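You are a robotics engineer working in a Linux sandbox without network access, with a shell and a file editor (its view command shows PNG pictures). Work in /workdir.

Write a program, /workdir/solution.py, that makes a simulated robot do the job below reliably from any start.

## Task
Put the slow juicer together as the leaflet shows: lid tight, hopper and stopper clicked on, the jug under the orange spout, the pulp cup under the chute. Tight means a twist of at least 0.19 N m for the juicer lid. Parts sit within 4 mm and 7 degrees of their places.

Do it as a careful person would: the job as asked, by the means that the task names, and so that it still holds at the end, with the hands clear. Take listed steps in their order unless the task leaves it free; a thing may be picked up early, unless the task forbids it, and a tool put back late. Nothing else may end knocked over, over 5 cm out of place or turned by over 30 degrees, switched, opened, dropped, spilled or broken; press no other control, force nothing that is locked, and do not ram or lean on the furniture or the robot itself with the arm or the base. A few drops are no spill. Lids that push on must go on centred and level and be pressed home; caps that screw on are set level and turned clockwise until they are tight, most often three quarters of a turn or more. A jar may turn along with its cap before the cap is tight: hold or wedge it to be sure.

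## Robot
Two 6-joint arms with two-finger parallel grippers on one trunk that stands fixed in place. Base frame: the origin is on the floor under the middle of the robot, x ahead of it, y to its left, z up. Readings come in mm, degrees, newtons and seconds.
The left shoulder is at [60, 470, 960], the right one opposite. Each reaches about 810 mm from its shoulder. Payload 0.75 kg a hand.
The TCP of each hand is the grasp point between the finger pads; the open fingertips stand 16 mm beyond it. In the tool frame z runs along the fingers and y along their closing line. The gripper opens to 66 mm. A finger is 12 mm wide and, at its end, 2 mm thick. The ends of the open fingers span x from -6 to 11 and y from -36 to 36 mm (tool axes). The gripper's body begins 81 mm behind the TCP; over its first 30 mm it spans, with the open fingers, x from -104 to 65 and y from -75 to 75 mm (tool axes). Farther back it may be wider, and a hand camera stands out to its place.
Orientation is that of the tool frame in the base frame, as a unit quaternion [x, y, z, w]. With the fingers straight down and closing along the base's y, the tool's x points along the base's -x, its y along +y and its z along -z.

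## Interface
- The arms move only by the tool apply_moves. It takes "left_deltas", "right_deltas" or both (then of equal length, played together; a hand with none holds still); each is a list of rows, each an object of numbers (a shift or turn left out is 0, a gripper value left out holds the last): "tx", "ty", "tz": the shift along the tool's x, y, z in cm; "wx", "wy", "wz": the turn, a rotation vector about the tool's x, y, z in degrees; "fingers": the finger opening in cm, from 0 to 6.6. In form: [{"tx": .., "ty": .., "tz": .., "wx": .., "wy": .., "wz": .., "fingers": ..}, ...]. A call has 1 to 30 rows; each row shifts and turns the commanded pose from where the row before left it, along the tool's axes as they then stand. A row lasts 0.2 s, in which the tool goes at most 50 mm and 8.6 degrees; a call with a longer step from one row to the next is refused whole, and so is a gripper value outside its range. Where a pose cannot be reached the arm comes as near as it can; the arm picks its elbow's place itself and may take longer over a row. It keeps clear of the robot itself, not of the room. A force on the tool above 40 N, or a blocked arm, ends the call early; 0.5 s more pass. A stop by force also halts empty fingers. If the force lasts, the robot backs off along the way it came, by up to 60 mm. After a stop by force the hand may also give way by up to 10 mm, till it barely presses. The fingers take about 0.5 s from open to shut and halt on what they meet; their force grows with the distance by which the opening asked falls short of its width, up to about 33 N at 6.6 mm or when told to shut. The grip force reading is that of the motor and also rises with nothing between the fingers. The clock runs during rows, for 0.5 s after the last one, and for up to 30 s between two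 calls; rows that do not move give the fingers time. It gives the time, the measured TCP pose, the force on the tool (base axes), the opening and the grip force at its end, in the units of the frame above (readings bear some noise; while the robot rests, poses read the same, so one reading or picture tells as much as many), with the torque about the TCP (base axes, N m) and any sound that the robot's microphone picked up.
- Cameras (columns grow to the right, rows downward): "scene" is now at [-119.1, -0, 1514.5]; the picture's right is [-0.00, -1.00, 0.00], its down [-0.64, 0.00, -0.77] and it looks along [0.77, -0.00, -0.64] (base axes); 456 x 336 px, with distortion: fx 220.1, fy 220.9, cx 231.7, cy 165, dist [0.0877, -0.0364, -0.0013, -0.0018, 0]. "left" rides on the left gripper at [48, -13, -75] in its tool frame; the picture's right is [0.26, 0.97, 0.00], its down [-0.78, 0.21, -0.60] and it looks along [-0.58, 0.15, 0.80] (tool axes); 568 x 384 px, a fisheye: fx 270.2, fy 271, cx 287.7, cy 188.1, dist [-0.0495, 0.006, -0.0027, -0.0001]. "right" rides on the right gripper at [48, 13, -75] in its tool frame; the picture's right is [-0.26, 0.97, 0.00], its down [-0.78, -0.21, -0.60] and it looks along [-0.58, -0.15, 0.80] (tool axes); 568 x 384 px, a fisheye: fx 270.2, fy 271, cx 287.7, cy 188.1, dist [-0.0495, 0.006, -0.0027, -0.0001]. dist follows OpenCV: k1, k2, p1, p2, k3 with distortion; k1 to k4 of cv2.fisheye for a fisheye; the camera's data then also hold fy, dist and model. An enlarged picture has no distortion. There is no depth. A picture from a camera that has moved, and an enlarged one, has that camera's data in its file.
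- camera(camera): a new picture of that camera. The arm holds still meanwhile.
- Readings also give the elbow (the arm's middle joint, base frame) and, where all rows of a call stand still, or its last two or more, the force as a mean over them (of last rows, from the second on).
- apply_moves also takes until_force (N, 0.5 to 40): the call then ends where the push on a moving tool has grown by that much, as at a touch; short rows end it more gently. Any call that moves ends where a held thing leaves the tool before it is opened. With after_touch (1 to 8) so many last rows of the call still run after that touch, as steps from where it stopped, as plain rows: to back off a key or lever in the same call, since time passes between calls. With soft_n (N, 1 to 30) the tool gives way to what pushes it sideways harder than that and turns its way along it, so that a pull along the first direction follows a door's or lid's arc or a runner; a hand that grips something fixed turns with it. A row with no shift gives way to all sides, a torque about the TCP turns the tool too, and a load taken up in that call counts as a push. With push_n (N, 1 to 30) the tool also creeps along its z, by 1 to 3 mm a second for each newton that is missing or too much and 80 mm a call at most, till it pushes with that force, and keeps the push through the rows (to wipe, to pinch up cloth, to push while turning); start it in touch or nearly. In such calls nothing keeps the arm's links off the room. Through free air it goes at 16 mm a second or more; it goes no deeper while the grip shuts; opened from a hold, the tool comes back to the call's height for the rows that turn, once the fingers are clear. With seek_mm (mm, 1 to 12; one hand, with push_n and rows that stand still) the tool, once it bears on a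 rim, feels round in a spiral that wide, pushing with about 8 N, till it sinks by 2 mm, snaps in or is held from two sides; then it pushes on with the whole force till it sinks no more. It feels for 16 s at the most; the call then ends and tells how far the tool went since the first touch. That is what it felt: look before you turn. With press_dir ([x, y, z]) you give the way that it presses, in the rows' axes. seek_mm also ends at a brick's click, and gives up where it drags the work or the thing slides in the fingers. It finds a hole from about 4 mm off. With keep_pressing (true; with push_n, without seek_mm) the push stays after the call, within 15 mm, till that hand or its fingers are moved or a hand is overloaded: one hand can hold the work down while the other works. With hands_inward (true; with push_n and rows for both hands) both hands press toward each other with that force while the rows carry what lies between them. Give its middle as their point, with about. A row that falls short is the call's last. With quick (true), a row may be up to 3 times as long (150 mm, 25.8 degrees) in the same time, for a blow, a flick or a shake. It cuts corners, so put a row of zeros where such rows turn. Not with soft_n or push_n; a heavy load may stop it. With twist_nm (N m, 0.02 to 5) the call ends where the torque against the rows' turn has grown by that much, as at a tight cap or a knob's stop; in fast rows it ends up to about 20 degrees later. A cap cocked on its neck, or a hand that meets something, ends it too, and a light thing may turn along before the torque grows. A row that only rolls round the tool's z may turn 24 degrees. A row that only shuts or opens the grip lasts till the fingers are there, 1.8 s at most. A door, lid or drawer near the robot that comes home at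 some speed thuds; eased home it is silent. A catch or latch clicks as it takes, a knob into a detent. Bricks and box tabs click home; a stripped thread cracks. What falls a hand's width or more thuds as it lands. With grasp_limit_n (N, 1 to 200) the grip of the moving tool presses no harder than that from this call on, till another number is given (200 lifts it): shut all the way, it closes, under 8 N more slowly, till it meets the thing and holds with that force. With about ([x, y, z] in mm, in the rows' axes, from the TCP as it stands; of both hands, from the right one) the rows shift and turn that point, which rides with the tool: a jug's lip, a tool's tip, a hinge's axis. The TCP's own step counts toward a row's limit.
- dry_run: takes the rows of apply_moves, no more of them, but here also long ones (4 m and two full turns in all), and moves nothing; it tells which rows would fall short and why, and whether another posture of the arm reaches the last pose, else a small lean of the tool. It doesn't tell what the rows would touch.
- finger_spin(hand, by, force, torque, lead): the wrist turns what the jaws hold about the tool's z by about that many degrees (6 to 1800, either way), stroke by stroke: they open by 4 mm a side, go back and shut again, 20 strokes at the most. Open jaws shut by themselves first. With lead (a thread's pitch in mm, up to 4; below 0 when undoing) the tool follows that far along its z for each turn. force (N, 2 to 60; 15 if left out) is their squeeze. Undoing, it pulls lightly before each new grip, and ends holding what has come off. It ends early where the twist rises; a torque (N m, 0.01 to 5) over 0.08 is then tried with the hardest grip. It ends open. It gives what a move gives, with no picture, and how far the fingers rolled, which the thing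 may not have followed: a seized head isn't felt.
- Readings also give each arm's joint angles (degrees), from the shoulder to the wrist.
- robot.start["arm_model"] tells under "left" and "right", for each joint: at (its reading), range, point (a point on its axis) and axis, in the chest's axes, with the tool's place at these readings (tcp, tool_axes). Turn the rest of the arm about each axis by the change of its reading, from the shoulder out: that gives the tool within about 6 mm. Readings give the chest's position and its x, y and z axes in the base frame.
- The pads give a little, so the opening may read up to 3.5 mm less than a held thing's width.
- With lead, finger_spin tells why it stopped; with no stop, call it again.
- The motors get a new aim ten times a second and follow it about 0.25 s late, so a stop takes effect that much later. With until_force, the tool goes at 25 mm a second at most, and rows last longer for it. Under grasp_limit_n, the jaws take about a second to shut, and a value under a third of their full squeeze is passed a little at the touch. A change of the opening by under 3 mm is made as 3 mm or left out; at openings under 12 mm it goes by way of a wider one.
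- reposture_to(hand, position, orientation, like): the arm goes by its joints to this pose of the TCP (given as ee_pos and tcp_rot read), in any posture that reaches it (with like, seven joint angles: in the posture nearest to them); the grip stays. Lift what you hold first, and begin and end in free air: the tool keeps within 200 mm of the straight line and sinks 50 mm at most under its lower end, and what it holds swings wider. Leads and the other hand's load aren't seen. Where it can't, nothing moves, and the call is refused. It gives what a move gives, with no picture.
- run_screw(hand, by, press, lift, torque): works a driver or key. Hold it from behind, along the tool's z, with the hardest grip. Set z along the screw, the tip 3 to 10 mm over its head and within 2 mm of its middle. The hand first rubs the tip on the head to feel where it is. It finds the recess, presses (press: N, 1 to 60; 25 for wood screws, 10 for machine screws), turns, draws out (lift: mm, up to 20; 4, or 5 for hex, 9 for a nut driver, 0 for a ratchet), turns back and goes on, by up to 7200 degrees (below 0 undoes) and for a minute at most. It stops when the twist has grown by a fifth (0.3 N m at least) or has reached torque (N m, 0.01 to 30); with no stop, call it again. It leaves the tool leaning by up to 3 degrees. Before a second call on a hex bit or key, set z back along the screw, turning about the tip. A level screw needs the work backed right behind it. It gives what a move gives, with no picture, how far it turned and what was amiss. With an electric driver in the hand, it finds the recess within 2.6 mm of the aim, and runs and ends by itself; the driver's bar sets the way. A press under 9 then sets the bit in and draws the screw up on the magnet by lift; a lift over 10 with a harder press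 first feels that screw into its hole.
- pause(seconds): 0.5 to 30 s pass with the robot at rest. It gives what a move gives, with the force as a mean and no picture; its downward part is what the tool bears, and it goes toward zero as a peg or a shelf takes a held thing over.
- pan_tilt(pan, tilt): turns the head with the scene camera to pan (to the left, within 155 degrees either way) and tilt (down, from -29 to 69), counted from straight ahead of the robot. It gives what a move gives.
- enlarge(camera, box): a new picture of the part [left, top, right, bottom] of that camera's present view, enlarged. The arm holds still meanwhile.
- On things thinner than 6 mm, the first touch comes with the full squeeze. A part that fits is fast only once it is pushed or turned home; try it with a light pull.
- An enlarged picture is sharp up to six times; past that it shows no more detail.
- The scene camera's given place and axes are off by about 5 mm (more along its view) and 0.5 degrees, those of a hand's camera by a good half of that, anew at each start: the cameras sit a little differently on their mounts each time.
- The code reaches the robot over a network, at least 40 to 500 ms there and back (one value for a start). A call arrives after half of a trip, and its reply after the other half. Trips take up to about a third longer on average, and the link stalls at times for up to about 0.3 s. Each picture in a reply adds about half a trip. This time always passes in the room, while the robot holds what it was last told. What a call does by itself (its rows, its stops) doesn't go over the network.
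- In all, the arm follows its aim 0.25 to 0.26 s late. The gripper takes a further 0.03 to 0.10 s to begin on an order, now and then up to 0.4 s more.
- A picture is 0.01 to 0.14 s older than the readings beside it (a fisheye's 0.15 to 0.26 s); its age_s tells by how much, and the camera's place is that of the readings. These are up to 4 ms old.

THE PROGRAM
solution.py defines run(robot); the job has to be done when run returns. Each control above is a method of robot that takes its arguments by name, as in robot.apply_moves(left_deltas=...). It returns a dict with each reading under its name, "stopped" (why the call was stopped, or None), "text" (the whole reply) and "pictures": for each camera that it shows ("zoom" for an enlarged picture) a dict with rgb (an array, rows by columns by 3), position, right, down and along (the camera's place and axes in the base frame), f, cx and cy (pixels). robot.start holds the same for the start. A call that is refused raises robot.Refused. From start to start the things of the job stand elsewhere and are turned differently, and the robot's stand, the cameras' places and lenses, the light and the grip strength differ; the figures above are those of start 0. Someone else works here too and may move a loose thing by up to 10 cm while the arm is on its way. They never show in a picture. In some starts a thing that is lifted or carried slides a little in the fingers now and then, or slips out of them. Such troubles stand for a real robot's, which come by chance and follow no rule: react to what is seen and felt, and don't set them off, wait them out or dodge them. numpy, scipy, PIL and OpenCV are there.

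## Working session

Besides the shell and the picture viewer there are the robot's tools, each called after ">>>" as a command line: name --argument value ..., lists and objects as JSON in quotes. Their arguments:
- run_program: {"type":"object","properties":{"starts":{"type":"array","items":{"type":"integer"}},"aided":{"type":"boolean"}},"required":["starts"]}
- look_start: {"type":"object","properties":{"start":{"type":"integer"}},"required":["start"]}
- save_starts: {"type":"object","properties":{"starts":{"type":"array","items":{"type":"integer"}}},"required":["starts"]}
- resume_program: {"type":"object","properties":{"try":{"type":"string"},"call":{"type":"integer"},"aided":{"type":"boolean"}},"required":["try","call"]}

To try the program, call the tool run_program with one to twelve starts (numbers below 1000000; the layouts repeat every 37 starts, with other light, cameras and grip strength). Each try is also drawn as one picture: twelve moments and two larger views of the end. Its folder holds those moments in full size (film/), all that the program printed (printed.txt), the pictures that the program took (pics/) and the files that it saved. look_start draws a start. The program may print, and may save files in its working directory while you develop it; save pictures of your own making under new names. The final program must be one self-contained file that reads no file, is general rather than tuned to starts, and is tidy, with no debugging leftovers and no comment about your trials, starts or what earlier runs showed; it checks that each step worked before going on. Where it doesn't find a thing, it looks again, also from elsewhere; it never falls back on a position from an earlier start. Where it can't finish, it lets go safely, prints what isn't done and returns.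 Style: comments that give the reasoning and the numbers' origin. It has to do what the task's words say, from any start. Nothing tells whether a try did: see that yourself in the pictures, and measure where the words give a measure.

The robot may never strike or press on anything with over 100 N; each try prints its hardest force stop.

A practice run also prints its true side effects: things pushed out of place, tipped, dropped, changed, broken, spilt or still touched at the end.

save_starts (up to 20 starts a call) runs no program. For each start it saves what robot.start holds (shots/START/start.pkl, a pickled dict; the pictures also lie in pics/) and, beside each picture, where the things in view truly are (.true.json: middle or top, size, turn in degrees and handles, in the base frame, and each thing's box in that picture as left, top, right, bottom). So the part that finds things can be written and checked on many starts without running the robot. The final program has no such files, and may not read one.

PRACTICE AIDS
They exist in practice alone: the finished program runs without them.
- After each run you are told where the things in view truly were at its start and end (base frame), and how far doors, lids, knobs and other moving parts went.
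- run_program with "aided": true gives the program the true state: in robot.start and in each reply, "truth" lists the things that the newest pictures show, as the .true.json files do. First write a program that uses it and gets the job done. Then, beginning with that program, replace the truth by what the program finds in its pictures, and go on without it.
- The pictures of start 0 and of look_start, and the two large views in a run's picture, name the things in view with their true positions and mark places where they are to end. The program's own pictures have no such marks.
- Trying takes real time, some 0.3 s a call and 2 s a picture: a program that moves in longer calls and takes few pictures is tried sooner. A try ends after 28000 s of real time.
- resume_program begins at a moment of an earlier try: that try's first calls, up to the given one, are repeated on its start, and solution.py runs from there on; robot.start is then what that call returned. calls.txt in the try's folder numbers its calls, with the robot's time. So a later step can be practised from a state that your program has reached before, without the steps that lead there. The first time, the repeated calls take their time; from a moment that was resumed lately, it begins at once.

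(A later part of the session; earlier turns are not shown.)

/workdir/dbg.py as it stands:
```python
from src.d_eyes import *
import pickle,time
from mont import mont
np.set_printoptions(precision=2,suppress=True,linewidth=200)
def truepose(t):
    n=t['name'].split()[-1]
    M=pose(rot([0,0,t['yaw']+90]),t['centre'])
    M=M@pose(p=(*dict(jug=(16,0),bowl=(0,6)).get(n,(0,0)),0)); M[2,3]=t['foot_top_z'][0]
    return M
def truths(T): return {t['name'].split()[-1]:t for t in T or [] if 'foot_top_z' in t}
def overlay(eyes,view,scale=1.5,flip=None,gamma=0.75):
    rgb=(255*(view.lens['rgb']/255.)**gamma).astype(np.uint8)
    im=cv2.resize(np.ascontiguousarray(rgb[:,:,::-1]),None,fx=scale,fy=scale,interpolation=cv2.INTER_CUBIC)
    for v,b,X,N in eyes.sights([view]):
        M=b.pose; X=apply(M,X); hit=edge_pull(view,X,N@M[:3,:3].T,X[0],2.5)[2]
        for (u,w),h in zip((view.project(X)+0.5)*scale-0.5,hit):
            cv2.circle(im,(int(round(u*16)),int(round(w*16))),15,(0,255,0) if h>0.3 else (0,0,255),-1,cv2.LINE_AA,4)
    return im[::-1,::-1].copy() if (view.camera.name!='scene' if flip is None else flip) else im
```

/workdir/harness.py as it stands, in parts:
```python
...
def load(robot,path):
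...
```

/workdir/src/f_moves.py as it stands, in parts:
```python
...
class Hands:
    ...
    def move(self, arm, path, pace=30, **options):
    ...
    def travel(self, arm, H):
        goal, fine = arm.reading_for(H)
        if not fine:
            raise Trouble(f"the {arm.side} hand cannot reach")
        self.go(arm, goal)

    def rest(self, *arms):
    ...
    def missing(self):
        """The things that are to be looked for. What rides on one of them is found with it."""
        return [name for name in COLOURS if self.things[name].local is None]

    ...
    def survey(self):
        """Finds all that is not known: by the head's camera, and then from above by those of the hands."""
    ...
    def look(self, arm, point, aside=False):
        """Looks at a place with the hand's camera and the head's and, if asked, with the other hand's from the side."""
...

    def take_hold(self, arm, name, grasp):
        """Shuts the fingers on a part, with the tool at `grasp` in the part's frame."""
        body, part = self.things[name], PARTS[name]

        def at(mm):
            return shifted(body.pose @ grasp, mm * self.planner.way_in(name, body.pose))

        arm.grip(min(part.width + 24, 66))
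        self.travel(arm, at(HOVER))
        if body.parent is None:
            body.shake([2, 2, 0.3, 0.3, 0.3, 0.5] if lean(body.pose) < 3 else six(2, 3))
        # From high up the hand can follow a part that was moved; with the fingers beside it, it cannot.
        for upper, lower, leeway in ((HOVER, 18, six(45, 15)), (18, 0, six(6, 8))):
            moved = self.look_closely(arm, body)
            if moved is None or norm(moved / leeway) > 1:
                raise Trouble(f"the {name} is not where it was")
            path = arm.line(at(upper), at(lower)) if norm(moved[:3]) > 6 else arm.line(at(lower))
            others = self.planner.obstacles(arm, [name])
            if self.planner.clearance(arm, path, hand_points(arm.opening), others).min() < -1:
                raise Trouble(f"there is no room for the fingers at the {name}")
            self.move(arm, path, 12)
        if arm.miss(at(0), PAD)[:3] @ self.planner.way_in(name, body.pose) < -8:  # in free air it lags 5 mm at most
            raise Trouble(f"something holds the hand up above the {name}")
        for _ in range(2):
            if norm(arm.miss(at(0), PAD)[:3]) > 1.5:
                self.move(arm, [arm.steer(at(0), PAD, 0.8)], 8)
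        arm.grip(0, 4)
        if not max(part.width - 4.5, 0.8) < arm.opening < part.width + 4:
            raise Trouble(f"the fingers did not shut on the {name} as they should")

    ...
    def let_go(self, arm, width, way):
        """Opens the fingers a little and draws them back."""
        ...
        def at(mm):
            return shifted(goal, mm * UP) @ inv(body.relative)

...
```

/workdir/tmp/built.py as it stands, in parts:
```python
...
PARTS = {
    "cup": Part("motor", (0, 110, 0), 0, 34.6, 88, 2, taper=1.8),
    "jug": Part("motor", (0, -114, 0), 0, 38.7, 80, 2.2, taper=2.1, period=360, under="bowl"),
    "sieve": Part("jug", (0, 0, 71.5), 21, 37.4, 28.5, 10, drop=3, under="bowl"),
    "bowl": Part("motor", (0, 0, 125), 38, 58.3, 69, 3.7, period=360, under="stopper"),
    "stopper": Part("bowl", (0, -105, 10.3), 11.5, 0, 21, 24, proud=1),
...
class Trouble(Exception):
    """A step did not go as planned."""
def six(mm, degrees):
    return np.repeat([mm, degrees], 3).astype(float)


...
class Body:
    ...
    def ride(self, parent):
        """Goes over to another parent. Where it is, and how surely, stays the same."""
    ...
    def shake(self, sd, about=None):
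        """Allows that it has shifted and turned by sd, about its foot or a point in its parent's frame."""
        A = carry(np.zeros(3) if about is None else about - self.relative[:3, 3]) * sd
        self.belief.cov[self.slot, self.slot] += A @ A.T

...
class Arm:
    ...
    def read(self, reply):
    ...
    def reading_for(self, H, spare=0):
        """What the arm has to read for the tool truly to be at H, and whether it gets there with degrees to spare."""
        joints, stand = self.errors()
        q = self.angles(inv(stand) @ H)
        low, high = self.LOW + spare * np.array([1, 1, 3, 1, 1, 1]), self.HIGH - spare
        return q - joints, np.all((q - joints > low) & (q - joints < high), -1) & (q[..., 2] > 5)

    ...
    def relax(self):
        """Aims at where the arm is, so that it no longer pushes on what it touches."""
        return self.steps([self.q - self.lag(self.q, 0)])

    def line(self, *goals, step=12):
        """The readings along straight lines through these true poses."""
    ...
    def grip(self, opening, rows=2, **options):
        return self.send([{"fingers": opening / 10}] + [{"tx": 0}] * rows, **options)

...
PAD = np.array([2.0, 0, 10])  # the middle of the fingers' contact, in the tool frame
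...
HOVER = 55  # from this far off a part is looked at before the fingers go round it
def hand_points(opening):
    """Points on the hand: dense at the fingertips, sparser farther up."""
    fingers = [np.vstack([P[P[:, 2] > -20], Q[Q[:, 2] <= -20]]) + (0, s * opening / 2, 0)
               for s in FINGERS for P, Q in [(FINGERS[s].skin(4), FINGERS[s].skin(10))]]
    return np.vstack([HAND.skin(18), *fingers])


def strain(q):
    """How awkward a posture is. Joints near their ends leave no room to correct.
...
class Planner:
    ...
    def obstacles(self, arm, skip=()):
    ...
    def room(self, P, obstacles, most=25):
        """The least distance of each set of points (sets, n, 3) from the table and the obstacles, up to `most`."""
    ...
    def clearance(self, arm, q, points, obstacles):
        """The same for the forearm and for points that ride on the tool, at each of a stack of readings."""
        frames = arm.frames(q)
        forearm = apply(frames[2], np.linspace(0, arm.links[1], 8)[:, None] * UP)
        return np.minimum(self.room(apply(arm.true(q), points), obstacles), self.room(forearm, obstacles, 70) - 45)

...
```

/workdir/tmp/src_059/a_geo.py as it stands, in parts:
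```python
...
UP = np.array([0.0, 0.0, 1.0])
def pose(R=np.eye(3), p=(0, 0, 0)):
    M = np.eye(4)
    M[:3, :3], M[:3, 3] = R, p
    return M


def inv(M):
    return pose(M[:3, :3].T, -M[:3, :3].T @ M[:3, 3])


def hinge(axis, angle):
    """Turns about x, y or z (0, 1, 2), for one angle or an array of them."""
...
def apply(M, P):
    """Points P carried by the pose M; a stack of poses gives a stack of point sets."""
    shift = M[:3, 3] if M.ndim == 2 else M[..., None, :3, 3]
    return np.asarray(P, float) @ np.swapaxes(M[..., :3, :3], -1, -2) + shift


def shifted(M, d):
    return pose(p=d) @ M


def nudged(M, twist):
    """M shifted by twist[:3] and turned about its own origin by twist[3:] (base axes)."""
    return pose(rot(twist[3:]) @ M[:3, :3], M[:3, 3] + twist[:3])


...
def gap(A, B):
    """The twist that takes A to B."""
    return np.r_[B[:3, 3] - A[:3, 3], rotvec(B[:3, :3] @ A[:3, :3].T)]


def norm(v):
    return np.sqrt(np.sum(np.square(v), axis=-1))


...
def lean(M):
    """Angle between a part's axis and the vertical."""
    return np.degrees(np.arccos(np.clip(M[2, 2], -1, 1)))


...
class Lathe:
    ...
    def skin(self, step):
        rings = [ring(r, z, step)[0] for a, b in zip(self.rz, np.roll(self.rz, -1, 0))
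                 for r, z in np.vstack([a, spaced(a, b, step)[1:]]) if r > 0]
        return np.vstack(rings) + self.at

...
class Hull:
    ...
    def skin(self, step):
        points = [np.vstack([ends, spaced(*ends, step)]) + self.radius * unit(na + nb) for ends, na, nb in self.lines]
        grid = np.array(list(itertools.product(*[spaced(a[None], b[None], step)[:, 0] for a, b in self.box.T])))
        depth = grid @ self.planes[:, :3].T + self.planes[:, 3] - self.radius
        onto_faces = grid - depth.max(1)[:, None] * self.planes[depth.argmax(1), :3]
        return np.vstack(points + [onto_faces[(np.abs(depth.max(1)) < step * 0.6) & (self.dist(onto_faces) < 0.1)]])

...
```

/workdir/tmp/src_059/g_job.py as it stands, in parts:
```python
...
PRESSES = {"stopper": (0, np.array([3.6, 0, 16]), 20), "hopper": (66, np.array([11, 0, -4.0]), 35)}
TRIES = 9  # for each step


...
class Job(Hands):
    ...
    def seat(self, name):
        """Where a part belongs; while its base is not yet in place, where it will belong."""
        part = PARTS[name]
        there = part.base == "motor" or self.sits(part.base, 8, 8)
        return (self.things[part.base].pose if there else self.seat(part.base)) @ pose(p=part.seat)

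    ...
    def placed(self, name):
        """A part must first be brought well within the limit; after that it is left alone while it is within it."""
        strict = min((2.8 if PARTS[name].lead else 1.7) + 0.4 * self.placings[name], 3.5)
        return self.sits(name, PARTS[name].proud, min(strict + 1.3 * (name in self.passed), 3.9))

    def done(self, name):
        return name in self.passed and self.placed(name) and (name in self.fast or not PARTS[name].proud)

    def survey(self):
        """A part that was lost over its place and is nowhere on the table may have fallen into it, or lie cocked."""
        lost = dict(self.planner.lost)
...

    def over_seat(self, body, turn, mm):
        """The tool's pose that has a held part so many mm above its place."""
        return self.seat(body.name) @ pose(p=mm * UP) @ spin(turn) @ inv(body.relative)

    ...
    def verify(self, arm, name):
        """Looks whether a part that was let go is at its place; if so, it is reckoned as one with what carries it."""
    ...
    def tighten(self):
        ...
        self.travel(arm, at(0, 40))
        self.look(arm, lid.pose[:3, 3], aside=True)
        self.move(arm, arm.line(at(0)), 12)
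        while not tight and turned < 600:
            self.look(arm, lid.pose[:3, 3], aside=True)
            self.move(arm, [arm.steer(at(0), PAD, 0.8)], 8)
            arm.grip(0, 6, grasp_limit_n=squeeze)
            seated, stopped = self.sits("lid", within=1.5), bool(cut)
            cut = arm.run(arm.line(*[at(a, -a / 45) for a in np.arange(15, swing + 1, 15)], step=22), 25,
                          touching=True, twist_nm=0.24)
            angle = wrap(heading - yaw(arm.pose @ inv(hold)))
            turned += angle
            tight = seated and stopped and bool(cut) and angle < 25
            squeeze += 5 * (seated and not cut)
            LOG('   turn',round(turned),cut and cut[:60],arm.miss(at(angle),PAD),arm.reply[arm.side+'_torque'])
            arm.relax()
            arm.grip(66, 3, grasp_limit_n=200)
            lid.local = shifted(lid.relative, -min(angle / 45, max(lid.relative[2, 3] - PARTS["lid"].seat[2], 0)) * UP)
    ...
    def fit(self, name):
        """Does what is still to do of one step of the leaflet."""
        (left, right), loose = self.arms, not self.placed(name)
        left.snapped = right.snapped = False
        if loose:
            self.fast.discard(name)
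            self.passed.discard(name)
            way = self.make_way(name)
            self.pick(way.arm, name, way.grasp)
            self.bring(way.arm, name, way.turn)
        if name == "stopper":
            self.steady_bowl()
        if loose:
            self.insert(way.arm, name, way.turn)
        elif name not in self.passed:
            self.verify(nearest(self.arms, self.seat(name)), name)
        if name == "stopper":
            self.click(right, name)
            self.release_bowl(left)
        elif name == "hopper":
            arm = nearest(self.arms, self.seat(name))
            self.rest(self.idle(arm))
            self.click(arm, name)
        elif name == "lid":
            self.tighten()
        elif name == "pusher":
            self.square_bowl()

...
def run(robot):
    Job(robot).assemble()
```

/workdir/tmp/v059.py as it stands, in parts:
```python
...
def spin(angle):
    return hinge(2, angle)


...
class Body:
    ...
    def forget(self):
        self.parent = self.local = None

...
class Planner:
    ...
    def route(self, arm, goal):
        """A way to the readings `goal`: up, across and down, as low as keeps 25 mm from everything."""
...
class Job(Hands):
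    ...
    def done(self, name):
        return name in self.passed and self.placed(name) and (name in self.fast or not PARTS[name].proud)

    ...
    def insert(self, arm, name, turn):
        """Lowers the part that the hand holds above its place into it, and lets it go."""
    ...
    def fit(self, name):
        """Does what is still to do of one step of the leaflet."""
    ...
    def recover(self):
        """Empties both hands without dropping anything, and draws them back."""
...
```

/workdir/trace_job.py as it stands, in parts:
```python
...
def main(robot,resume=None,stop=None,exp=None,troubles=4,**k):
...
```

```bash
cd /workdir; cat src/e_plan.py; for d in runs/060_*; do stat -c '%n %y' $d/calls.txt $d/pics/000_left.png | cut -c1-70; done; cat t58.py; cat harness.py
```

```text
from src.d_find import *
# ----------------------------------------------------------------------------
# Planning: clearance, ways through the air, and how to take and set down a part.
# ----------------------------------------------------------------------------

PAD = np.array([2.0, 0, 10])  # the middle of the fingers' contact, in the tool frame
TURNS = np.arange(0, 360, 15)
HOVER = 55  # from this far off a part is looked at before the fingers go round it


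def hand_points(opening):
    """Points on the hand: dense at the fingertips, sparser farther up."""
    fingers = [np.vstack([P[P[:, 2] > -20], Q[Q[:, 2] <= -20]]) + (0, s * opening / 2, 0)
               for s in FINGERS for P, Q in [(FINGERS[s].skin(4), FINGERS[s].skin(10))]]
    return np.vstack([HAND.skin(18), *fingers])


def strain(q):
    """How awkward a posture is. Joints near their ends leave no room to correct.

    A stretched elbow jerks, and near straight its friction reads as a force that stops the arm in free air.
    """
    over = np.maximum(np.array([-140, -50, 50, -40, 35, -140]) - q, 0) + np.maximum(q - [140, 65, 140, 40, 105, 140], 0)
    straight = np.maximum(27 - q[..., 2], 0)
    return np.sum((over / [15, 10, 16, 45, 15, 18]) ** 2, -1) + (q[..., 3] / 70) ** 2 + (straight / 3) ** 2


def trespass(holds, side, border):
    """The cost of each hold for the hand's reaching over the line y = border from the left (1) or the right (-1)."""
    return (np.maximum(side * (border - apply(holds, HAND.skin(18))[..., 1]), 0).max(-1) / 8) ** 2


@dataclass
class Transfer:
    """One way to take a part and set it down."""

    arm: Arm
    grasp: np.ndarray   # the tool in the part's frame
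    turn: float         # by how much the part ends turned about its axis from the goal's pose
    cost: float


class Planner:
    def __init__(self, arms, things):
        self.arms, self.things = arms, things
        self.lost = {}  # where each thing was that has gone missing since the last survey
        self.failed = []  # the arms and tool poses with which a part could not be taken

    def hazes(self):
        return [(HAZE, pose(p=place * [1, 1, 0])) for name, place in self.lost.items() if not self.things[name].known]

    def obstacles(self, arm, skip=()):
        out = [(b.shape, b.pose) for b in self.things.values()
               if b.known and b.name not in skip and not (arm.held and arm.held in (b, b.parent))]
        for other in self.arms:
            if other is not arm:
                out += [(HAND, other.pose), (other.limbs(), np.eye(4))]
                out += [(finger.shape, finger.pose) for finger in other.fingers.values()]
        return out + [(LEAFLET, self.things["board"].pose), (BEAM, np.eye(4))] + self.hazes()

    def room(self, P, obstacles, most=25):
        """The least distance of each set of points (sets, n, 3) from the table and the obstacles, up to `most`."""
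        flat = P.reshape(-1, 3)
        least = np.minimum(flat[:, 2] - self.things["board"].pose[2, 3], most)
        columns = np.ascontiguousarray(flat.T)
        low, high = columns.min(1), columns.max(1)
        for shape, M in obstacles:
            middle, half = apply(M, shape.middle), np.abs(M[:3, :3]) @ (shape.box[1] - shape.middle) + most
            if np.all((middle + half > low) & (middle - half < high)):
                k = np.nonzero(np.all(np.abs(columns - middle[:, None]) < half[:, None], 0))[0]
                if len(k):
                    least[k] = np.minimum(least[k], shape.dist(apply(inv(M), flat[k])))
        return least.reshape(P.shape[:-1]).min(-1)

    def clearance(self, arm, q, points, obstacles):
        """The same for the forearm and for points that ride on the tool, at each of a stack of readings."""
        frames = arm.frames(q)
        forearm = apply(frames[2], np.linspace(0, arm.links[1], 8)[:, None] * UP)
        return np.minimum(self.room(apply(arm.true(q), points), obstacles), self.room(forearm, obstacles, 70) - 45)

    @staticmethod
    def carried(arm):
        """Points on the hand and on what it holds, in the tool frame."""
        load = [apply(arm.held.relative, arm.held.shape.skin(9))] if arm.held else []
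        return np.vstack([hand_points(arm.opening), *load])

    def route(self, arm, goal):
        """A way to the readings `goal`: up, across and down, as low as keeps 25 mm from everything."""
        points, obstacles = self.carried(arm), self.obstacles(arm)
        ends = self.clearance(arm, np.array([arm.q, goal]), points, obstacles)
        if ends[1] < 5: LOG('   ROUTE END', ends)
        if ends[1] < -2:
            raise Trouble(f"there is no room for the {arm.side} hand")

        def raised(q, mm, veer):
            H = arm.true(q)
            straight, fine = arm.reading_for(shifted(H, mm * UP))
            swing = np.degrees(mm / max(norm(H[:2, 3] - arm.shoulder[:2]), 250))
            q = straight if fine and straight[2] > 30 else q + [0, -swing, 0, 0, swing, 0]
            return np.clip(q + [veer * swing, 0, 0, 0, 0, 0], arm.LOW, arm.HIGH)

        @functools.cache
        def ascent(end, mm):
            """Two corners on the way up from one end. It veers aside if that keeps it farther from things."""
            ways = [np.array([raised((arm.q, goal)[end], mm * k / 4, veer) for k in (1, 2, 3, 4)])
                    for veer in (0, 0.2, -0.2)]
            free = [self.clearance(arm, way, points, obstacles).min() for way in ways]
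            return list(ways[np.argmax(np.add(free, [2, 0, 0]))][1::2])

        best, lifts = None, (0, 30, 60, 100, 150, 210, 290)
        for a, b in sorted(itertools.product(lifts, lifts), key=sum):
            if best and best[0] < 0.25 * (a + b):
                break
            corners = [arm.q, *ascent(0, a), *ascent(1, b)[::-1], goal]
            q = np.vstack([np.linspace(u, v, int(stride(arm.tool(u), arm.tool(v)) / 18) + 2)[1:]
                           for u, v in zip(corners, corners[1:])])
            if np.min(arm.links[:2] @ np.sin(np.radians([q[:, 1], q[:, 1] + q[:, 2]]))) < 120:
                continue  # with the wrist over the shoulder the arm would swing round
            place = arm.tool(np.vstack([arm.q, q]))[:, :3, 3]
            gone = np.cumsum(norm(np.diff(place, axis=0)))
            wanted, least = (np.minimum(np.minimum(first + rate * gone, last + rate * (gone[-1] - gone)), most)
                             for (first, last), rate, most in ((ends, 0.2, 25), (np.minimum(ends, ends / 2), 0.04, 12)))
            free = self.clearance(arm, q, points, obstacles)
            cost = 0.25 * (a + b) + 12 * np.maximum(wanted - free, 0).max()
            if np.all(free > least - 2) and (best is None or cost < best[0]):
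                best = cost, corners[1:]
        if best is None:
            raise Trouble(f"no free way for the {arm.side} hand")
        return best[1]

    @staticmethod
    def holds(part):
        """Tool poses in the part's frame (variant, turn round its axis), and what speaks against each variant.

        The fingers close across the wall or the axis; the hand may pitch about that line. Pitched forward, its
        camera looks in under the part and the arm reaches farther. A part that stands on its head is taken from
        its foot's end, and 5 mm nearer to that, so that the fingertips stay off the ground.
        """
        pitches = range(-70, 71, 10) if part.radius else [*range(-100, 101, 10), *range(120, 241, 15)]
        variants = [(side, pitch) for side in ((1, -1) if part.radius else (1,)) for pitch in pitches]
        poses = [pose(p=(0, side * part.radius, part.height - 5 * (pitch > 100))) @ hinge(0, -side * part.taper)
                 @ hinge(1, 180 - pitch) @ pose(p=-PAD) for side, pitch in variants]
        awkward = [min((pitch - 20) / 30, 4) ** 2 for _, pitch in variants]
        return spin(TURNS) @ np.array(poses)[:, None], np.array(awkward)

    @staticmethod
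    def way_in(name, M):
        """A part is come at along its axis, but from above if it lies and is taken round its middle."""
        return M[:3, 2] if lean(M) < 40 or PARTS[name].radius else UP

    def transfer(self, arm, name, start, goal, seated, wish=None, bound=60):
        """The best way for this arm to bring a part from one pose to another; None if all cost more than `bound`.

        A round part may be turned freely on the way. `wish` gives a further cost of each hold at the goal.
        """
        part, shape = PARTS[name], SHAPES[name]
        holds, awkward = self.holds(part)
        (drop, lead), others = (part.drop, part.lead) if seated else (0, 0), self.obstacles(arm, skip=[name])
        readings, costs = [], []
        for M, rises in ((start, (0, 12, 30, HOVER)), (goal, np.linspace(drop, max(lead + 30, 45), 4))):
            poses = np.array([shifted(M @ holds, r * self.way_in(name, M)) for r in rises])
            (q, fine), cramped = arm.reading_for(poses, 1.5), ~arm.reading_for(poses, 5)[1].all(0)
            readings.append(q)
            costs.append(np.where(fine.all(0), (strain(q[0]) + strain(q[-1])) / 2 + 4 * cramped, np.inf))
        for H in [H for other, H in self.failed if other is arm]:  # better not the very same hold again
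            change = start @ holds - H
            apart = norm(change[..., :3, 3]) ** 2 / 30 ** 2 + np.sum(change[..., :3, :3] ** 2, (-1, -2)) / 0.4 ** 2
            costs[0] = costs[0] + 6 * np.exp(-apart)
        if seated and name == "auger":  # it must be free to turn by 30 degrees either way
            low = np.where(fine[0], strain(q[0]), np.inf)
            costs[1] = (costs[1] + np.max([np.roll(low, k, 1) for k in range(-2, 3)], 0)) / 2
        keyed = np.where(wrap(TURNS[None] - TURNS[:, None], part.period or 1) == 0, 0, np.inf)
        total = awkward[:, None, None] + costs[0][:, :, None] + costs[1][:, None, :] + keyed
        if wish:
            total += wish(holds)[:, None, :]
        total += (np.abs(readings[0][0][:, :, None, 5] - readings[1][0][:, None, :, 5]) / 150) ** 2
        hands = hand_points(min(part.width + 24, 66)), hand_points(part.width + 10)

        @functools.cache
        def tightness(end, variant, turn):
            """The cost of want of room at one end."""
            if shape.dist(apply(holds[variant, turn], hands[0])).min() < 2:
                return np.inf
            q = readings[end][:, variant, turn]
            free = self.clearance(arm, q, hands[end], others)
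            if not (end and seated) and free.min() > 0.25:
                # The fingertips come near the ground in any case; the housing must stay farther. Its points are
                # set closely here, or a cup's rim could pass between them.
                free[0] = 2 * min(free[0], self.clearance(arm, q[:1], HAND.skin(7), others)[0] - 4)
            free = free.min()
            if free > 0.5:
                way_out = np.array([shifted(arm.true(q[-1]), mm * UP) for mm in (30, 60, 90, 120)])
                free = min(free, self.room(apply(way_out, hands[end]), others).min() - 4)
            if end and seated:  # there the neighbours are near by design, and the hand is guided by the part
                return np.inf if free < 0.5 else 0 if drop else (max(10 - free, 0) / 4) ** 2
            return np.inf if free < 0.5 else (max(20 - free, 0) / 5) ** 2

        best = None
        for k in np.argsort(total, axis=None):
            variant, a, b = np.unravel_index(k, total.shape)
            cost = total[variant, a, b]
            if cost >= bound:
                break
            if cost + tightness(0, variant, a) < bound:
                cost += tightness(0, variant, a) + tightness(1, variant, b)
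                if cost < bound:
                    best, bound = Transfer(arm, holds[variant, a], TURNS[b] - TURNS[a], cost), cost
        return best

    def best(self, arms, *job, bound=60):
        """The cheapest transfer by any of these arms, or None."""
        ways = [self.transfer(arm, *job, bound=bound) for arm in arms]
        return min(filter(None, ways), key=lambda way: way.cost, default=None)

    def spots(self, name, arms, keep_free, lying):
        """Free places on the board for a part, as poses; roomy ones that these arms reach with ease come first."""
        board, size = self.things["board"], SHAPES[name].reach if lying else np.abs(SHAPES[name].box[:, :2]).max()
        xs, ys = (board.shape.box[:, k] + [size + 8, -size - 7] for k in (0, 1))
        places = apply(board.pose, grid(xs, ys, 25) + board.shape.box[1] * UP)
        taken = [(b.shape, b.pose) for b in self.things.values() if b.known and b.name not in ("board", name)]
        P = np.vstack([apply(M, shape.skin(12)) for shape, M in taken + keep_free + self.hazes()])
        room = norm(places[:, None, :2] - P[:, :2]).min(1) - size
        far = sum(np.maximum(norm(places[:, :2] - arm.shoulder[:2]) - 480, 0) ** 2 / 150 for arm in arms)
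        way = norm(places - self.things[name].pose[:3, 3])
        order = np.argsort(far + 0.2 * way - 4 * np.minimum(room, 45))
        return [pose(p=places[k]) for k in order if room[k] > 14 and way[k] > 50]

    def stroke(self, arm):
        """The best way for this arm to turn the lid: its cost, the hold, and the turns between which it can swing."""
        lid, (holds, _) = self.things["lid"].pose, self.holds(PARTS["lid"])
        points, others, best = hand_points(66), self.obstacles(arm, skip=["lid"]), (np.inf, None, None)
        for hold in holds[10:17]:  # pitched by 0 to 60 degrees
            q, fine = arm.reading_for(lid @ hold, 4)
            fine &= arm.reading_for(shifted(lid @ hold, 40 * UP), 2)[1]
            cost = np.where(fine & (self.clearance(arm, q, points, others) > 6), strain(q), np.inf)
            for first, count in itertools.product(range(len(TURNS)), range(3, 8)):
                k = (first - np.arange(count + 1)) % len(TURNS)
                if np.abs(np.diff(q[k], axis=0)).max() < 40:
                    option = cost[k].max() + 30 / count, hold[first], TURNS[count]
                    best = min(best, option, key=lambda o: o[0])
        return best
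runs/060_start102/calls.txt 1970-01-01 00:00:00.000000000 +0000
runs/060_start102/pics/000_left.png 1970-01-01 00:00:00.000000000 +000
runs/060_start105/calls.txt 1970-01-01 00:00:00.000000000 +0000
runs/060_start105/pics/000_left.png 1970-01-01 00:00:00.000000000 +000
runs/060_start109/calls.txt 1970-01-01 00:00:00.000000000 +0000
runs/060_start109/pics/000_left.png 1970-01-01 00:00:00.000000000 +000
runs/060_start113/calls.txt 1970-01-01 00:00:00.000000000 +0000
runs/060_start113/pics/000_left.png 1970-01-01 00:00:00.000000000 +000
runs/060_start116/calls.txt 1970-01-01 00:00:00.000000000 +0000
runs/060_start116/pics/000_left.png 1970-01-01 00:00:00.000000000 +000
runs/060_start121/calls.txt 1970-01-01 00:00:00.000000000 +0000
runs/060_start121/pics/000_left.png 1970-01-01 00:00:00.000000000 +000
runs/060_start88/calls.txt 1970-01-01 00:00:00.000000000 +0000
runs/060_start88/pics/000_left.png 1970-01-01 00:00:00.000000000 +0000
runs/060_start97/calls.txt 1970-01-01 00:00:00.000000000 +0000
runs/060_start97/pics/000_left.png 1970-01-01 00:00:00.000000000 +0000
import cv2,glob,os,numpy as np
from mont import mont
def seq(run): return sorted((int(os.path.basename(f)[:-4].split('_')[0]),os.path.basename(f)[:-4].split('_')[1]) for f in glob.glob(f'runs/{run}/pics/*.png'))
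ims=[]
for run,a,b in (('059_start91',640,800),('059_start107',560,720),('059_start152',430,640)):
    s=seq(run); z=[s[i+1][0] for i in range(len(s)-1) if s[i][1] in('left','right') and s[i+1][1]=='zoom' and a<=s[i][0]<=b]
    for n in [z[int(k)] for k in np.linspace(0,len(z)-1,12)]:
        im=cv2.imread(f'runs/{run}/pics/{n:03d}_zoom.png'); h,w=im.shape[:2]
        im=cv2.resize(im[h//2-150:h//2+130,w//2-150:w//2+150],(200,186),interpolation=cv2.INTER_AREA)
        cv2.putText(im,f'{run[9:]} {n}',(3,14),0,0.45,(0,255,255),1); ims.append(im)
mont(ims,'tmp/m.jpg',6)
"""Practice only: call counting, checkpoints, overlays, truth."""
import sys, io, os
sys.path.insert(0,'/workdir')
from dbg import *
import src.b_parts as BP
KEYS={**{id(s):('S',n) for n,s in BP.SHAPES.items()},**{id(s):('F',n) for n,s in BP.FINGERS.items()}}
STD=('t:','chest','head','left joints','right joints')+tuple(h+'_'+k for h in('left','right') for k in('ee_pos','tcp_rot','wrist_force','mean force','torque','finger_gap','finger_force','joint angles','elbow'))
class Tap:
    def __init__(s,robot,n=0):
        s.robot,s.n,s.start,s.Refused=robot,n,robot.start,robot.Refused
        s.truth=truths(robot.start.get('truth')); s.last=robot.start; s.verbose=False; s.log=[]; s.was=set()
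    def __getattr__(s,name):
        def call(**kw):
            s.n+=1; r=getattr(s.robot,name)(**kw)
            new=truths(r.get('truth')); held=[a.held.name for a in s.__dict__.get('arms',[]) if a.held]
            for k,t in new.items():
                if k in s.truth and k not in held and k not in s.was:
                    d=np.array(t['centre'])-s.truth[k]['centre']
                    if norm(d)>4 or abs(t['tilt']-s.truth[k]['tilt'])>5: LOG('   MOVED',k,d,'tilt',s.truth[k]['tilt'],t['tilt'])
            s.was=(s.was-set(new))|set(held)
            s.truth.update(new)
            if 't' in r and 'left_ee_pos' in r: s.last=r
            extra=[l for l in r['text'].split('\n') if l and not l.startswith(STD+('stop',))]
            if name not in('camera','enlarge') and (extra or r['stopped']): LOG(f'   >> {name}',(r['stopped'] or '')[:75],extra)
            return r
        return call
def save(job,tag):
    class P(pickle.Pickler):
        def persistent_id(s,o):
            if o is job.robot: return ('R',0)
            return KEYS.get(id(o))
    with open(f'ck_{tag}.pkl','wb') as f: pickle.dump(job.robot.n,f); P(f).dump(job)
def keep(job,views):
    class P(pickle.Pickler):
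        def persistent_id(s,o):
            if o is job.robot: return ('R',0)
            if isinstance(o,View): 
                return ('V',{**o.lens,'rgb':np.uint8(np.round(o.lens['rgb']))},o.pose,o.on_camera,o.camera.name if o.camera else None) if o in views else ('V',{**o.lens,'rgb':np.zeros_like(o.lens['rgb'][...,:1],shape=(1,1,3)),'size':o.size},o.pose,o.on_camera,o.camera.name if o.camera else None)
            return KEYS.get(id(o))
    with open(f'look{job.robot.n:04d}.pkl','wb') as f: P(f).dump((job,views,job.robot.truth))
def fetch(path):
    made=[]
    class U(pickle.Unpickler):
        def find_class(s,m,n): return RuntimeError if n=='Refused' else super().find_class(m,n)
        def persistent_load(s,k):
            if k[0]=='V':
                v=View(k[1]); v.pose,v.on_camera=k[2],k[3]; v.size=k[1].get('size',v.size); made.append((v,k[4])); return v
            return None if k[0]=='R' else (BP.SHAPES if k[0]=='S' else BP.FINGERS)[k[1]]
    job,views,truth=U(open(path,'rb')).load()
    cams={'scene':job.eyes.head,**{a.side:a.camera for a in job.arms}}
    for v,c in made: v.camera=cams.get(c)
    class R: pass
    job.robot=R(); job.robot.truth=truth
    return job,views
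def load(robot,path):
    with open(path,'rb') as f:
        tap=Tap(robot,pickle.load(f))
        class U(pickle.Unpickler):
            def find_class(s,m,n): return robot.Refused if n=='Refused' else super().find_class(m,n)
            def persistent_load(s,k): return tap if k[0]=='R' else (BP.SHAPES if k[0]=='S' else BP.FINGERS)[k[1]]
        J=U(f).load()
        J.__dict__.setdefault('placings',{n:int(n in J.passed) for n in J.tries})
        J.planner.__dict__.setdefault('failed',[])
        for a in J.arms: a.__dict__.setdefault('adrift',True)
        return J
def spy(job):
    "save an overlay of every registration"
    import src.d_eyes as DE
    if hasattr(DE.Eyes,'plain'): return
    DE.Eyes.plain=DE.Eyes.register
    def register(self,views,only=None):
        if only: return self.plain(views,only)
        if os.environ.get('KEEP','1')=='1': keep(job,views)
        out=self.plain(views)
        return out
    DE.Eyes.register=register
def from_truth(job):
    T=job.robot.truth
    for n,b in job.things.items():
        if n in T: b.put(truepose(T[n]),[.7,.7,.2,.1,.1,.5] if n in('motor','board') else [2,2,.3,.3,.3,2])
def err(job,n):
    b=job.things[n]; t=job.robot.truth.get(n)
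    if t is None: return ''
    M=b.pose; c=apply(M,b.shape.middle*[0,0,1]+{'jug':(-16,0,0),'bowl':(0,-6,0)}.get(n,(0,0,0)))
    return f'{n}: est-true {(c-t["centre"]).round(1)} lean {lean(M):.1f}/{t["tilt"]} yaw {yaw(M):.1f}/{wrap(t["yaw"]+90):.0f} foot {M[2,3]:.1f}/{t["foot_top_z"][0]} sup {b.support:.2f}'
def state(a): return f'gap {a.opening} grip {a.reply[a.side+"_finger_force"]} F {a.force} q {a.q.round(1)}'

def watch_runs():
    "log every arm.run for the friction statistics"
    import src.c_arm as CA
    if hasattr(CA.Arm,'plain'): return
    CA.Arm.plain=CA.Arm.run
    def run(self,path,*a,**k):
        q0,w0=self.q.copy(),self.aim.copy(); out=self.plain(path,*a,**k)
        with open('runs.txt','a') as f: print(self.robot.n,self.side,int(k.get('touching',False)),*np.r_[q0,w0,path[-1],self.q,self.bias,self.drag].round(3),file=f)
        return out
    CA.Arm.run=run
watch_runs()
def watch_sends():
    import src.c_arm as CA
    if hasattr(CA.Arm,'plainsend'): return
    CA.Arm.plainsend=CA.Arm.send
    def send(self,rows,**k):
        out=self.plainsend(rows,**k)
        with open('sends.txt','a') as f: print(self.robot.n,int(self.side=='left'),int(self.held is not None),len(rows),*np.r_[self.aim,self.q,self.force,self.reply[self.side+'_torque'],self.reply[self.side+'_joint angles']].round(3),file=f)
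        return out
    CA.Arm.send=send
watch_sends()
```

```bash
cd /workdir && python3 - <<'E'
import re
def sub(f,a,b):
    s=open(f).read(); assert s.count(a)==1,(f,a,s.count(a)); open(f,'w').write(s.replace(a,b))
g='src/g_job.py'
sub(g,'''TRIES = 9  # for each step
''','''HANDLE, HANDLE_WIDTH = np.array([-60.0, 0, 73]), 10  # the upper bend of the jug's handle
TRIES = 9  # for each step
''')
sub(g,'''            cut = arm.run(arm.line(*[at(a, -a / 45) for a in np.arange(15, swing + 1, 15)], step=22), 25,
''','''            # The thread ends after some 280 degrees. Fingers that rub on far past that may drag the juicer along.
            stroke = 30 if seated and (stopped or turned > 250) else swing
            cut = arm.run(arm.line(*[at(a, -a / 45) for a in np.arange(15, stroke + 1, 15)], step=22), 25,
''')
sub(g,'''    def over_seat(self, body, turn, mm):
''','''    def slide_jug(self):
        """Under the spout the jug cannot be taken by its rim, so there it is slid to its place by its handle."""
        arm, jug = self.arms[1], self.things["jug"]
        way = np.array([nudged(jug.pose, share * gap(jug.pose, self.seat("jug"))) for share in np.linspace(0, 1, 6)])
        others, options = self.planner.obstacles(arm, ["board", "jug", "sieve"]), []
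        for pitch in range(20, 71, 10):
            grasp = pose(p=HANDLE) @ hinge(1, 180 - pitch) @ pose(p=-PAD)
            q, fine = arm.reading_for(np.array([shifted(way @ grasp, mm * UP) for mm in (0, HOVER)]), 2)
            if fine.all() and self.planner.clearance(arm, q.reshape(-1, 6), hand_points(34), others).min() > 6:
                options.append((strain(q).max() + ((pitch - 40) / 20) ** 2, grasp))
        if not options or lean(jug.pose) > 5 or self.planner.room(apply(way[1:], jug.shape.skin(9)), others).min() < -1:
            raise Trouble("the jug cannot be slid to its place")
        self.take_hold(arm, "jug", min(options, key=lambda option: option[0])[1], HANDLE_WIDTH)
        arm.held = jug
        jug.ride(arm)
        try:
            for _ in range(5):
                jug.shake(six(1, 2), PAD)
                self.look(arm, apply(jug.pose, jug.shape.middle))
                off = gap(jug.pose, self.seat("jug"))
                LOG('   slide',off.round(1),jug.support,arm.opening,arm.force)
                if norm(off[:2]) < 1.3 and abs(off[5]) < 2:
                    break
                self.move(arm, arm.line(self.seat("jug") @ inv(jug.relative)), 8, touching=True)
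        finally:  # it stands on the board, and is not to be carried off with the sieve on it
            arm.relax()
            self.let_go(arm, HANDLE_WIDTH, UP)
        self.verify(arm, "jug")

    def over_seat(self, body, turn, mm):
''')
sub(g,'''        left.snapped = right.snapped = False
        if loose:
''','''        left.snapped = right.snapped = False
        if name == "jug" and "bowl" in self.passed:
            return self.slide_jug()
        if loose:
''')
sub(g,'''                return name
        return None

    def assemble''','''                return name
        return None if self.placed("jug") else "jug"  # the juicer may have shifted from beside it

    def assemble''')
f='src/f_moves.py'
sub(f,'''    def take_hold(self, arm, name, grasp):
        """Shuts the fingers on a part, with the tool at `grasp` in the part's frame."""
        body, part = self.things[name], PARTS[name]
''','''    def take_hold(self, arm, name, grasp, width=None):
        """Shuts the fingers on a part, with the tool at `grasp` in the part's frame."""
        body, width = self.things[name], width or PARTS[name].width
''')
sub(f,"arm.grip(min(part.width + 24, 66))\n        self.travel(arm, at(HOVER))","arm.grip(min(width + 24, 66))\n        self.travel(arm, at(HOVER))")
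sub(f,"if not max(part.width - 4.5, 0.8) < arm.opening < part.width + 4:","if not max(width - 4.5, 0.8) < arm.opening < width + 4:")
E
python3 build.py tmp/built.py; grep -n "def gap" -A8 src/a_geo.py; grep -n "def nudged" -A8 src/a_geo.py; grep -n "def shifted" -A6 src/a_geo.py;  grep -n "^def apply" -A6 src/a_geo.py; cat tmp/dev_solution.py; cat fake.py | head -40; ls runs/047_start58 runs/056_start52 | head -60
```

```text
2295 lines; long: []
78:def gap(A, B):
79-    """The twist that takes A to B."""
80-    return np.r_[B[:3, 3] - A[:3, 3], rotvec(B[:3, :3] @ A[:3, :3].T)]
81-
82-
83-def norm(v):
84-    return np.sqrt(np.sum(np.square(v), axis=-1))
85-
86-
68:def nudged(M, twist):
69-    """M shifted by twist[:3] and turned about its own origin by twist[3:] (base axes)."""
70-    return pose(rot(twist[3:]) @ M[:3, :3], M[:3, 3] + twist[:3])
71-
72-
73-def carry(p):
74-    """Turns a twist about the point p into the same motion as a twist about the origin."""
75-    return np.block([[np.eye(3), np.radians(np.cross(np.eye(3), p))], [np.zeros((3, 3)), np.eye(3)]])
76-
64:def shifted(M, d):
65-    return pose(p=d) @ M
66-
67-
68-def nudged(M, twist):
69-    """M shifted by twist[:3] and turned about its own origin by twist[3:] (base axes)."""
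70-    return pose(rot(twist[3:]) @ M[:3, :3], M[:3, 3] + twist[:3])
58:def apply(M, P):
59-    """Points P carried by the pose M; a stack of poses gives a stack of point sets."""
60-    shift = M[:3, 3] if M.ndim == 2 else M[..., None, :3, 3]
61-    return np.asarray(P, float) @ np.swapaxes(M[..., :3, :3], -1, -2) + shift
62-
63-
64-def shifted(M, d):
import os, sys
os.environ['OMP_NUM_THREADS']=os.environ['OPENBLAS_NUM_THREADS']='1'
sys.path.insert(0,'/workdir')
from trace_job import *
def run(robot):
    main(robot,troubles=9)
"python3 fake.py first last [v]: kinematic dry run of the whole job with perfect knowledge"
import os; os.environ['OMP_NUM_THREADS']=os.environ['OPENBLAS_NUM_THREADS']='1'
import sys,json,glob,traceback
from dbg import *
from src.g_job import *
import src.g_job as G, src.f_moves as F, src.d_eyes as DE, src.c_arm as CA
V=len(sys.argv)>3
START=pickle.load(open('shots/0/start.pkl','rb'))
def layout(s):
    T={}
    for f in glob.glob(f'shots/{s}/pics/*.true.json'):
        d=json.load(open(f)); T.update(truths(d if isinstance(d,list) else d.get('things',d)))
    return T
LAY=[layout(s) for s in range(36)]
class R:
    start=START; Refused=RuntimeError
W={}
def run_(self,path,pace=30,touching=False,**o):
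    J=W['J']; last=self.q; qs=[]
    for g in path:
        qs+=list(np.linspace(last,g,int(stride(self.tool(last),self.tool(g))/15)+2)[1:]); last=g
    qs=np.array(qs)
    if np.any(qs<self.LOW-4)or np.any(qs>self.HIGH+3): W['notes'].append(f'limit@{W["cur"]}{qs.min(0).round()}{qs.max(0).round()}')
    if pace>=25 and not touching and 'motor' in J.things and J.things['motor'].known:
        c=J.planner.clearance(self,qs,J.planner.carried(self),J.planner.obstacles(self))
        if c.min()<3 and W['cur']!='lid' and c.min()<min(c[0],c[-1])-0.5: W['notes'].append(f'close@{W["cur"]} {c.min():.0f}')
    W['n']+=1; W['len']+=len(qs); self.q=np.array(path[-1]); self.reply={'text':'','left_torque':0,'right_torque':0}
    if 'twist_nm' in o:
        W['tw']+=1
        if W['tw']>3: self.q=np.array(path[0]); return 'torque'
    if W.get('click') and pace==5: self.snapped=True
def grip(self,opening,rows=2,**o):
    J=W['J']
    if opening==0:
        P=apply(self.pose,PAD); d,n=min((float(b.shape.dist(apply(inv(b.pose),P[None]))[0]),n) for n,b in J.things.items() if n in PARTS and b.known)
        if n=='lid' or W['cur']=='lid' and norm(P-apply(J.things['lid'].pose,(0,0,50)))<8: n,d='lid',0
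        opening=PARTS[n].width if d<3 else 0
    self.opening=opening
    for s,f in self.fingers.items(): f.local=pose(p=(0,s*opening/2,0))
CA.Arm.run=run_; CA.Arm.grip=grip; CA.Arm.relax=lambda s:None
runs/047_start58:
calls.txt
ck_0018_cup.pkl
ck_0069_jug.pkl
ck_0081_jug.pkl
ck_0130_sieve.pkl
ck_0186_bowl.pkl
ck_0252_stopper.pkl
ck_0387_cage.pkl
ck_0443_strainer.pkl
ck_0505_auger.pkl
ck_0576_lid.pkl
ck_0677_hopper.pkl
ck_0770_pusher.pkl
film
film.png
log.txt
look0018.pkl
look0022.pkl
look0025.pkl
look0030.pkl
look0034.pkl
look0038.pkl
look0045.pkl
look0051.pkl
look0060.pkl
look0065.pkl
look0074.pkl
look0085.pkl
look0088.pkl
look0093.pkl
look0097.pkl
look0101.pkl
look0109.pkl
look0116.pkl
look0123.pkl
look0128.pkl
look0135.pkl
look0138.pkl
look0143.pkl
look0147.pkl
look0151.pkl
look0157.pkl
look0165.pkl
look0178.pkl
look0183.pkl
look0190.pkl
look0193.pkl
look0200.pkl
look0204.pkl
look0208.pkl
look0216.pkl
look0221.pkl
look0245.pkl
look0250.pkl
look0256.pkl
look0259.pkl
look0264.pkl
look0268.pkl
look0276.pkl
```

```bash
cd /workdir && cat > t61.py <<'E'
import os; os.environ['OMP_NUM_THREADS']=os.environ['OPENBLAS_NUM_THREADS']='1'
from harness import *
from src.g_job import *
class R:
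    Refused=RuntimeError; start={'truth':[]}
class Stop(Exception): pass
for X in (371,421,471):
  for Y in (-80,20,70):
    out=[]
    for d,a in (((16,-8,0),14),((-20,-6,0),-12),((6,-3,0),5),((35,-25,0),30)):
        J=load(R(),'runs/047_start58/ck_0770_pusher.pkl')
        m=J.things['motor']; sh=np.array([X,Y,m.pose[2,3]])-m.pose[:3,3]
        for n in ('motor','cup','board'): J.things[n].local=shifted(J.things[n].local,sh)
        J.things['pusher'].forget()
        j=J.things['jug']; J.belief.x[j.slot]=0; j.local=shifted(J.seat('jug'),np.array(d,float))@spin(a)
        def th(arm,name,grasp,w):
            at=lambda mm: shifted(j.pose@grasp,mm*UP)
            J.planner.route(arm,arm.reading_for(at(55))[0])
            raise Stop(f'pitch {180-lean(grasp):.0f} strain {strain(arm.reading_for(at(0))[0]):.1f}')
        J.take_hold=th
        try: J.slide_jug()
        except Exception as e: out.append(str(e))
    print(X,Y,out)
E
python3 t61.py
cat > solution.py <<'E'
import os, sys
os.environ['OMP_NUM_THREADS']=os.environ['OPENBLAS_NUM_THREADS']='1'
sys.path.insert(0,'/workdir')
from trace_job import *
import src.g_job as G
def exp(J):
    k=int(abs(J.things['jug'].pose[0,3]))%2
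    d,a=(((16,-8,0),14),((-22,-8,0),-12))[k]
    plain=G.Job.seat
    J.seat=lambda name: plain(J,name)@pose(p=d)@spin(a) if name=='jug' else plain(J,name)
    for name in ('jug','sieve','bowl'):
        for _ in range(4):
            try:
                if J.missing(): J.survey()
                J.fit(name); J.rest(*J.arms); break
            except J.setbacks as t:
                print('again',t); J.recover()
    del J.seat
    print('offset',d,a,'call',J.robot.n)
    for _ in range(3):
        try:
            if J.missing(): J.survey()
            J.fit('jug'); J.rest(*J.arms); break
        except J.setbacks as t:
            print('again',t); J.recover()
    J.survey()
    print(J.placed('jug'),J.done('sieve'),off(J,'jug'),off(J,'sieve'))
def run(robot):
    main(robot,troubles=9,exp=exp,keep_=False)
E
```

```text
371 -80 ['pitch 20 strain 0.2', 'pitch 30 strain 0.4', 'pitch 30 strain 0.6', 'pitch 20 strain 0.6']
371 20 ['pitch 30 strain 0.4', 'pitch 30 strain 0.3', 'pitch 30 strain 0.4', 'pitch 20 strain 0.1']
371 70 ['pitch 30 strain 0.3', 'pitch 30 strain 0.2', 'pitch 30 strain 0.3', 'pitch 30 strain 0.7']
421 -80 ['pitch 20 strain 0.1', 'pitch 30 strain 0.4', 'pitch 30 strain 0.6', 'pitch 20 strain 0.3']
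421 20 ['pitch 30 strain 0.3', 'pitch 30 strain 0.3', 'pitch 30 strain 0.3', 'pitch 20 strain 0.0']
421 70 ['pitch 30 strain 0.3', 'pitch 30 strain 0.2', 'pitch 30 strain 0.3', 'pitch 30 strain 0.6']
471 -80 ['pitch 20 strain 0.1', 'pitch 30 strain 0.4', 'pitch 30 strain 0.5', 'pitch 20 strain 0.1']
471 20 ['pitch 30 strain 0.3', 'pitch 30 strain 0.3', 'pitch 30 strain 0.3', 'pitch 30 strain 0.8']
471 70 ['pitch 30 strain 0.2', 'pitch 30 strain 0.2', 'pitch 30 strain 0.2', 'pitch 30 strain 0.4']
```

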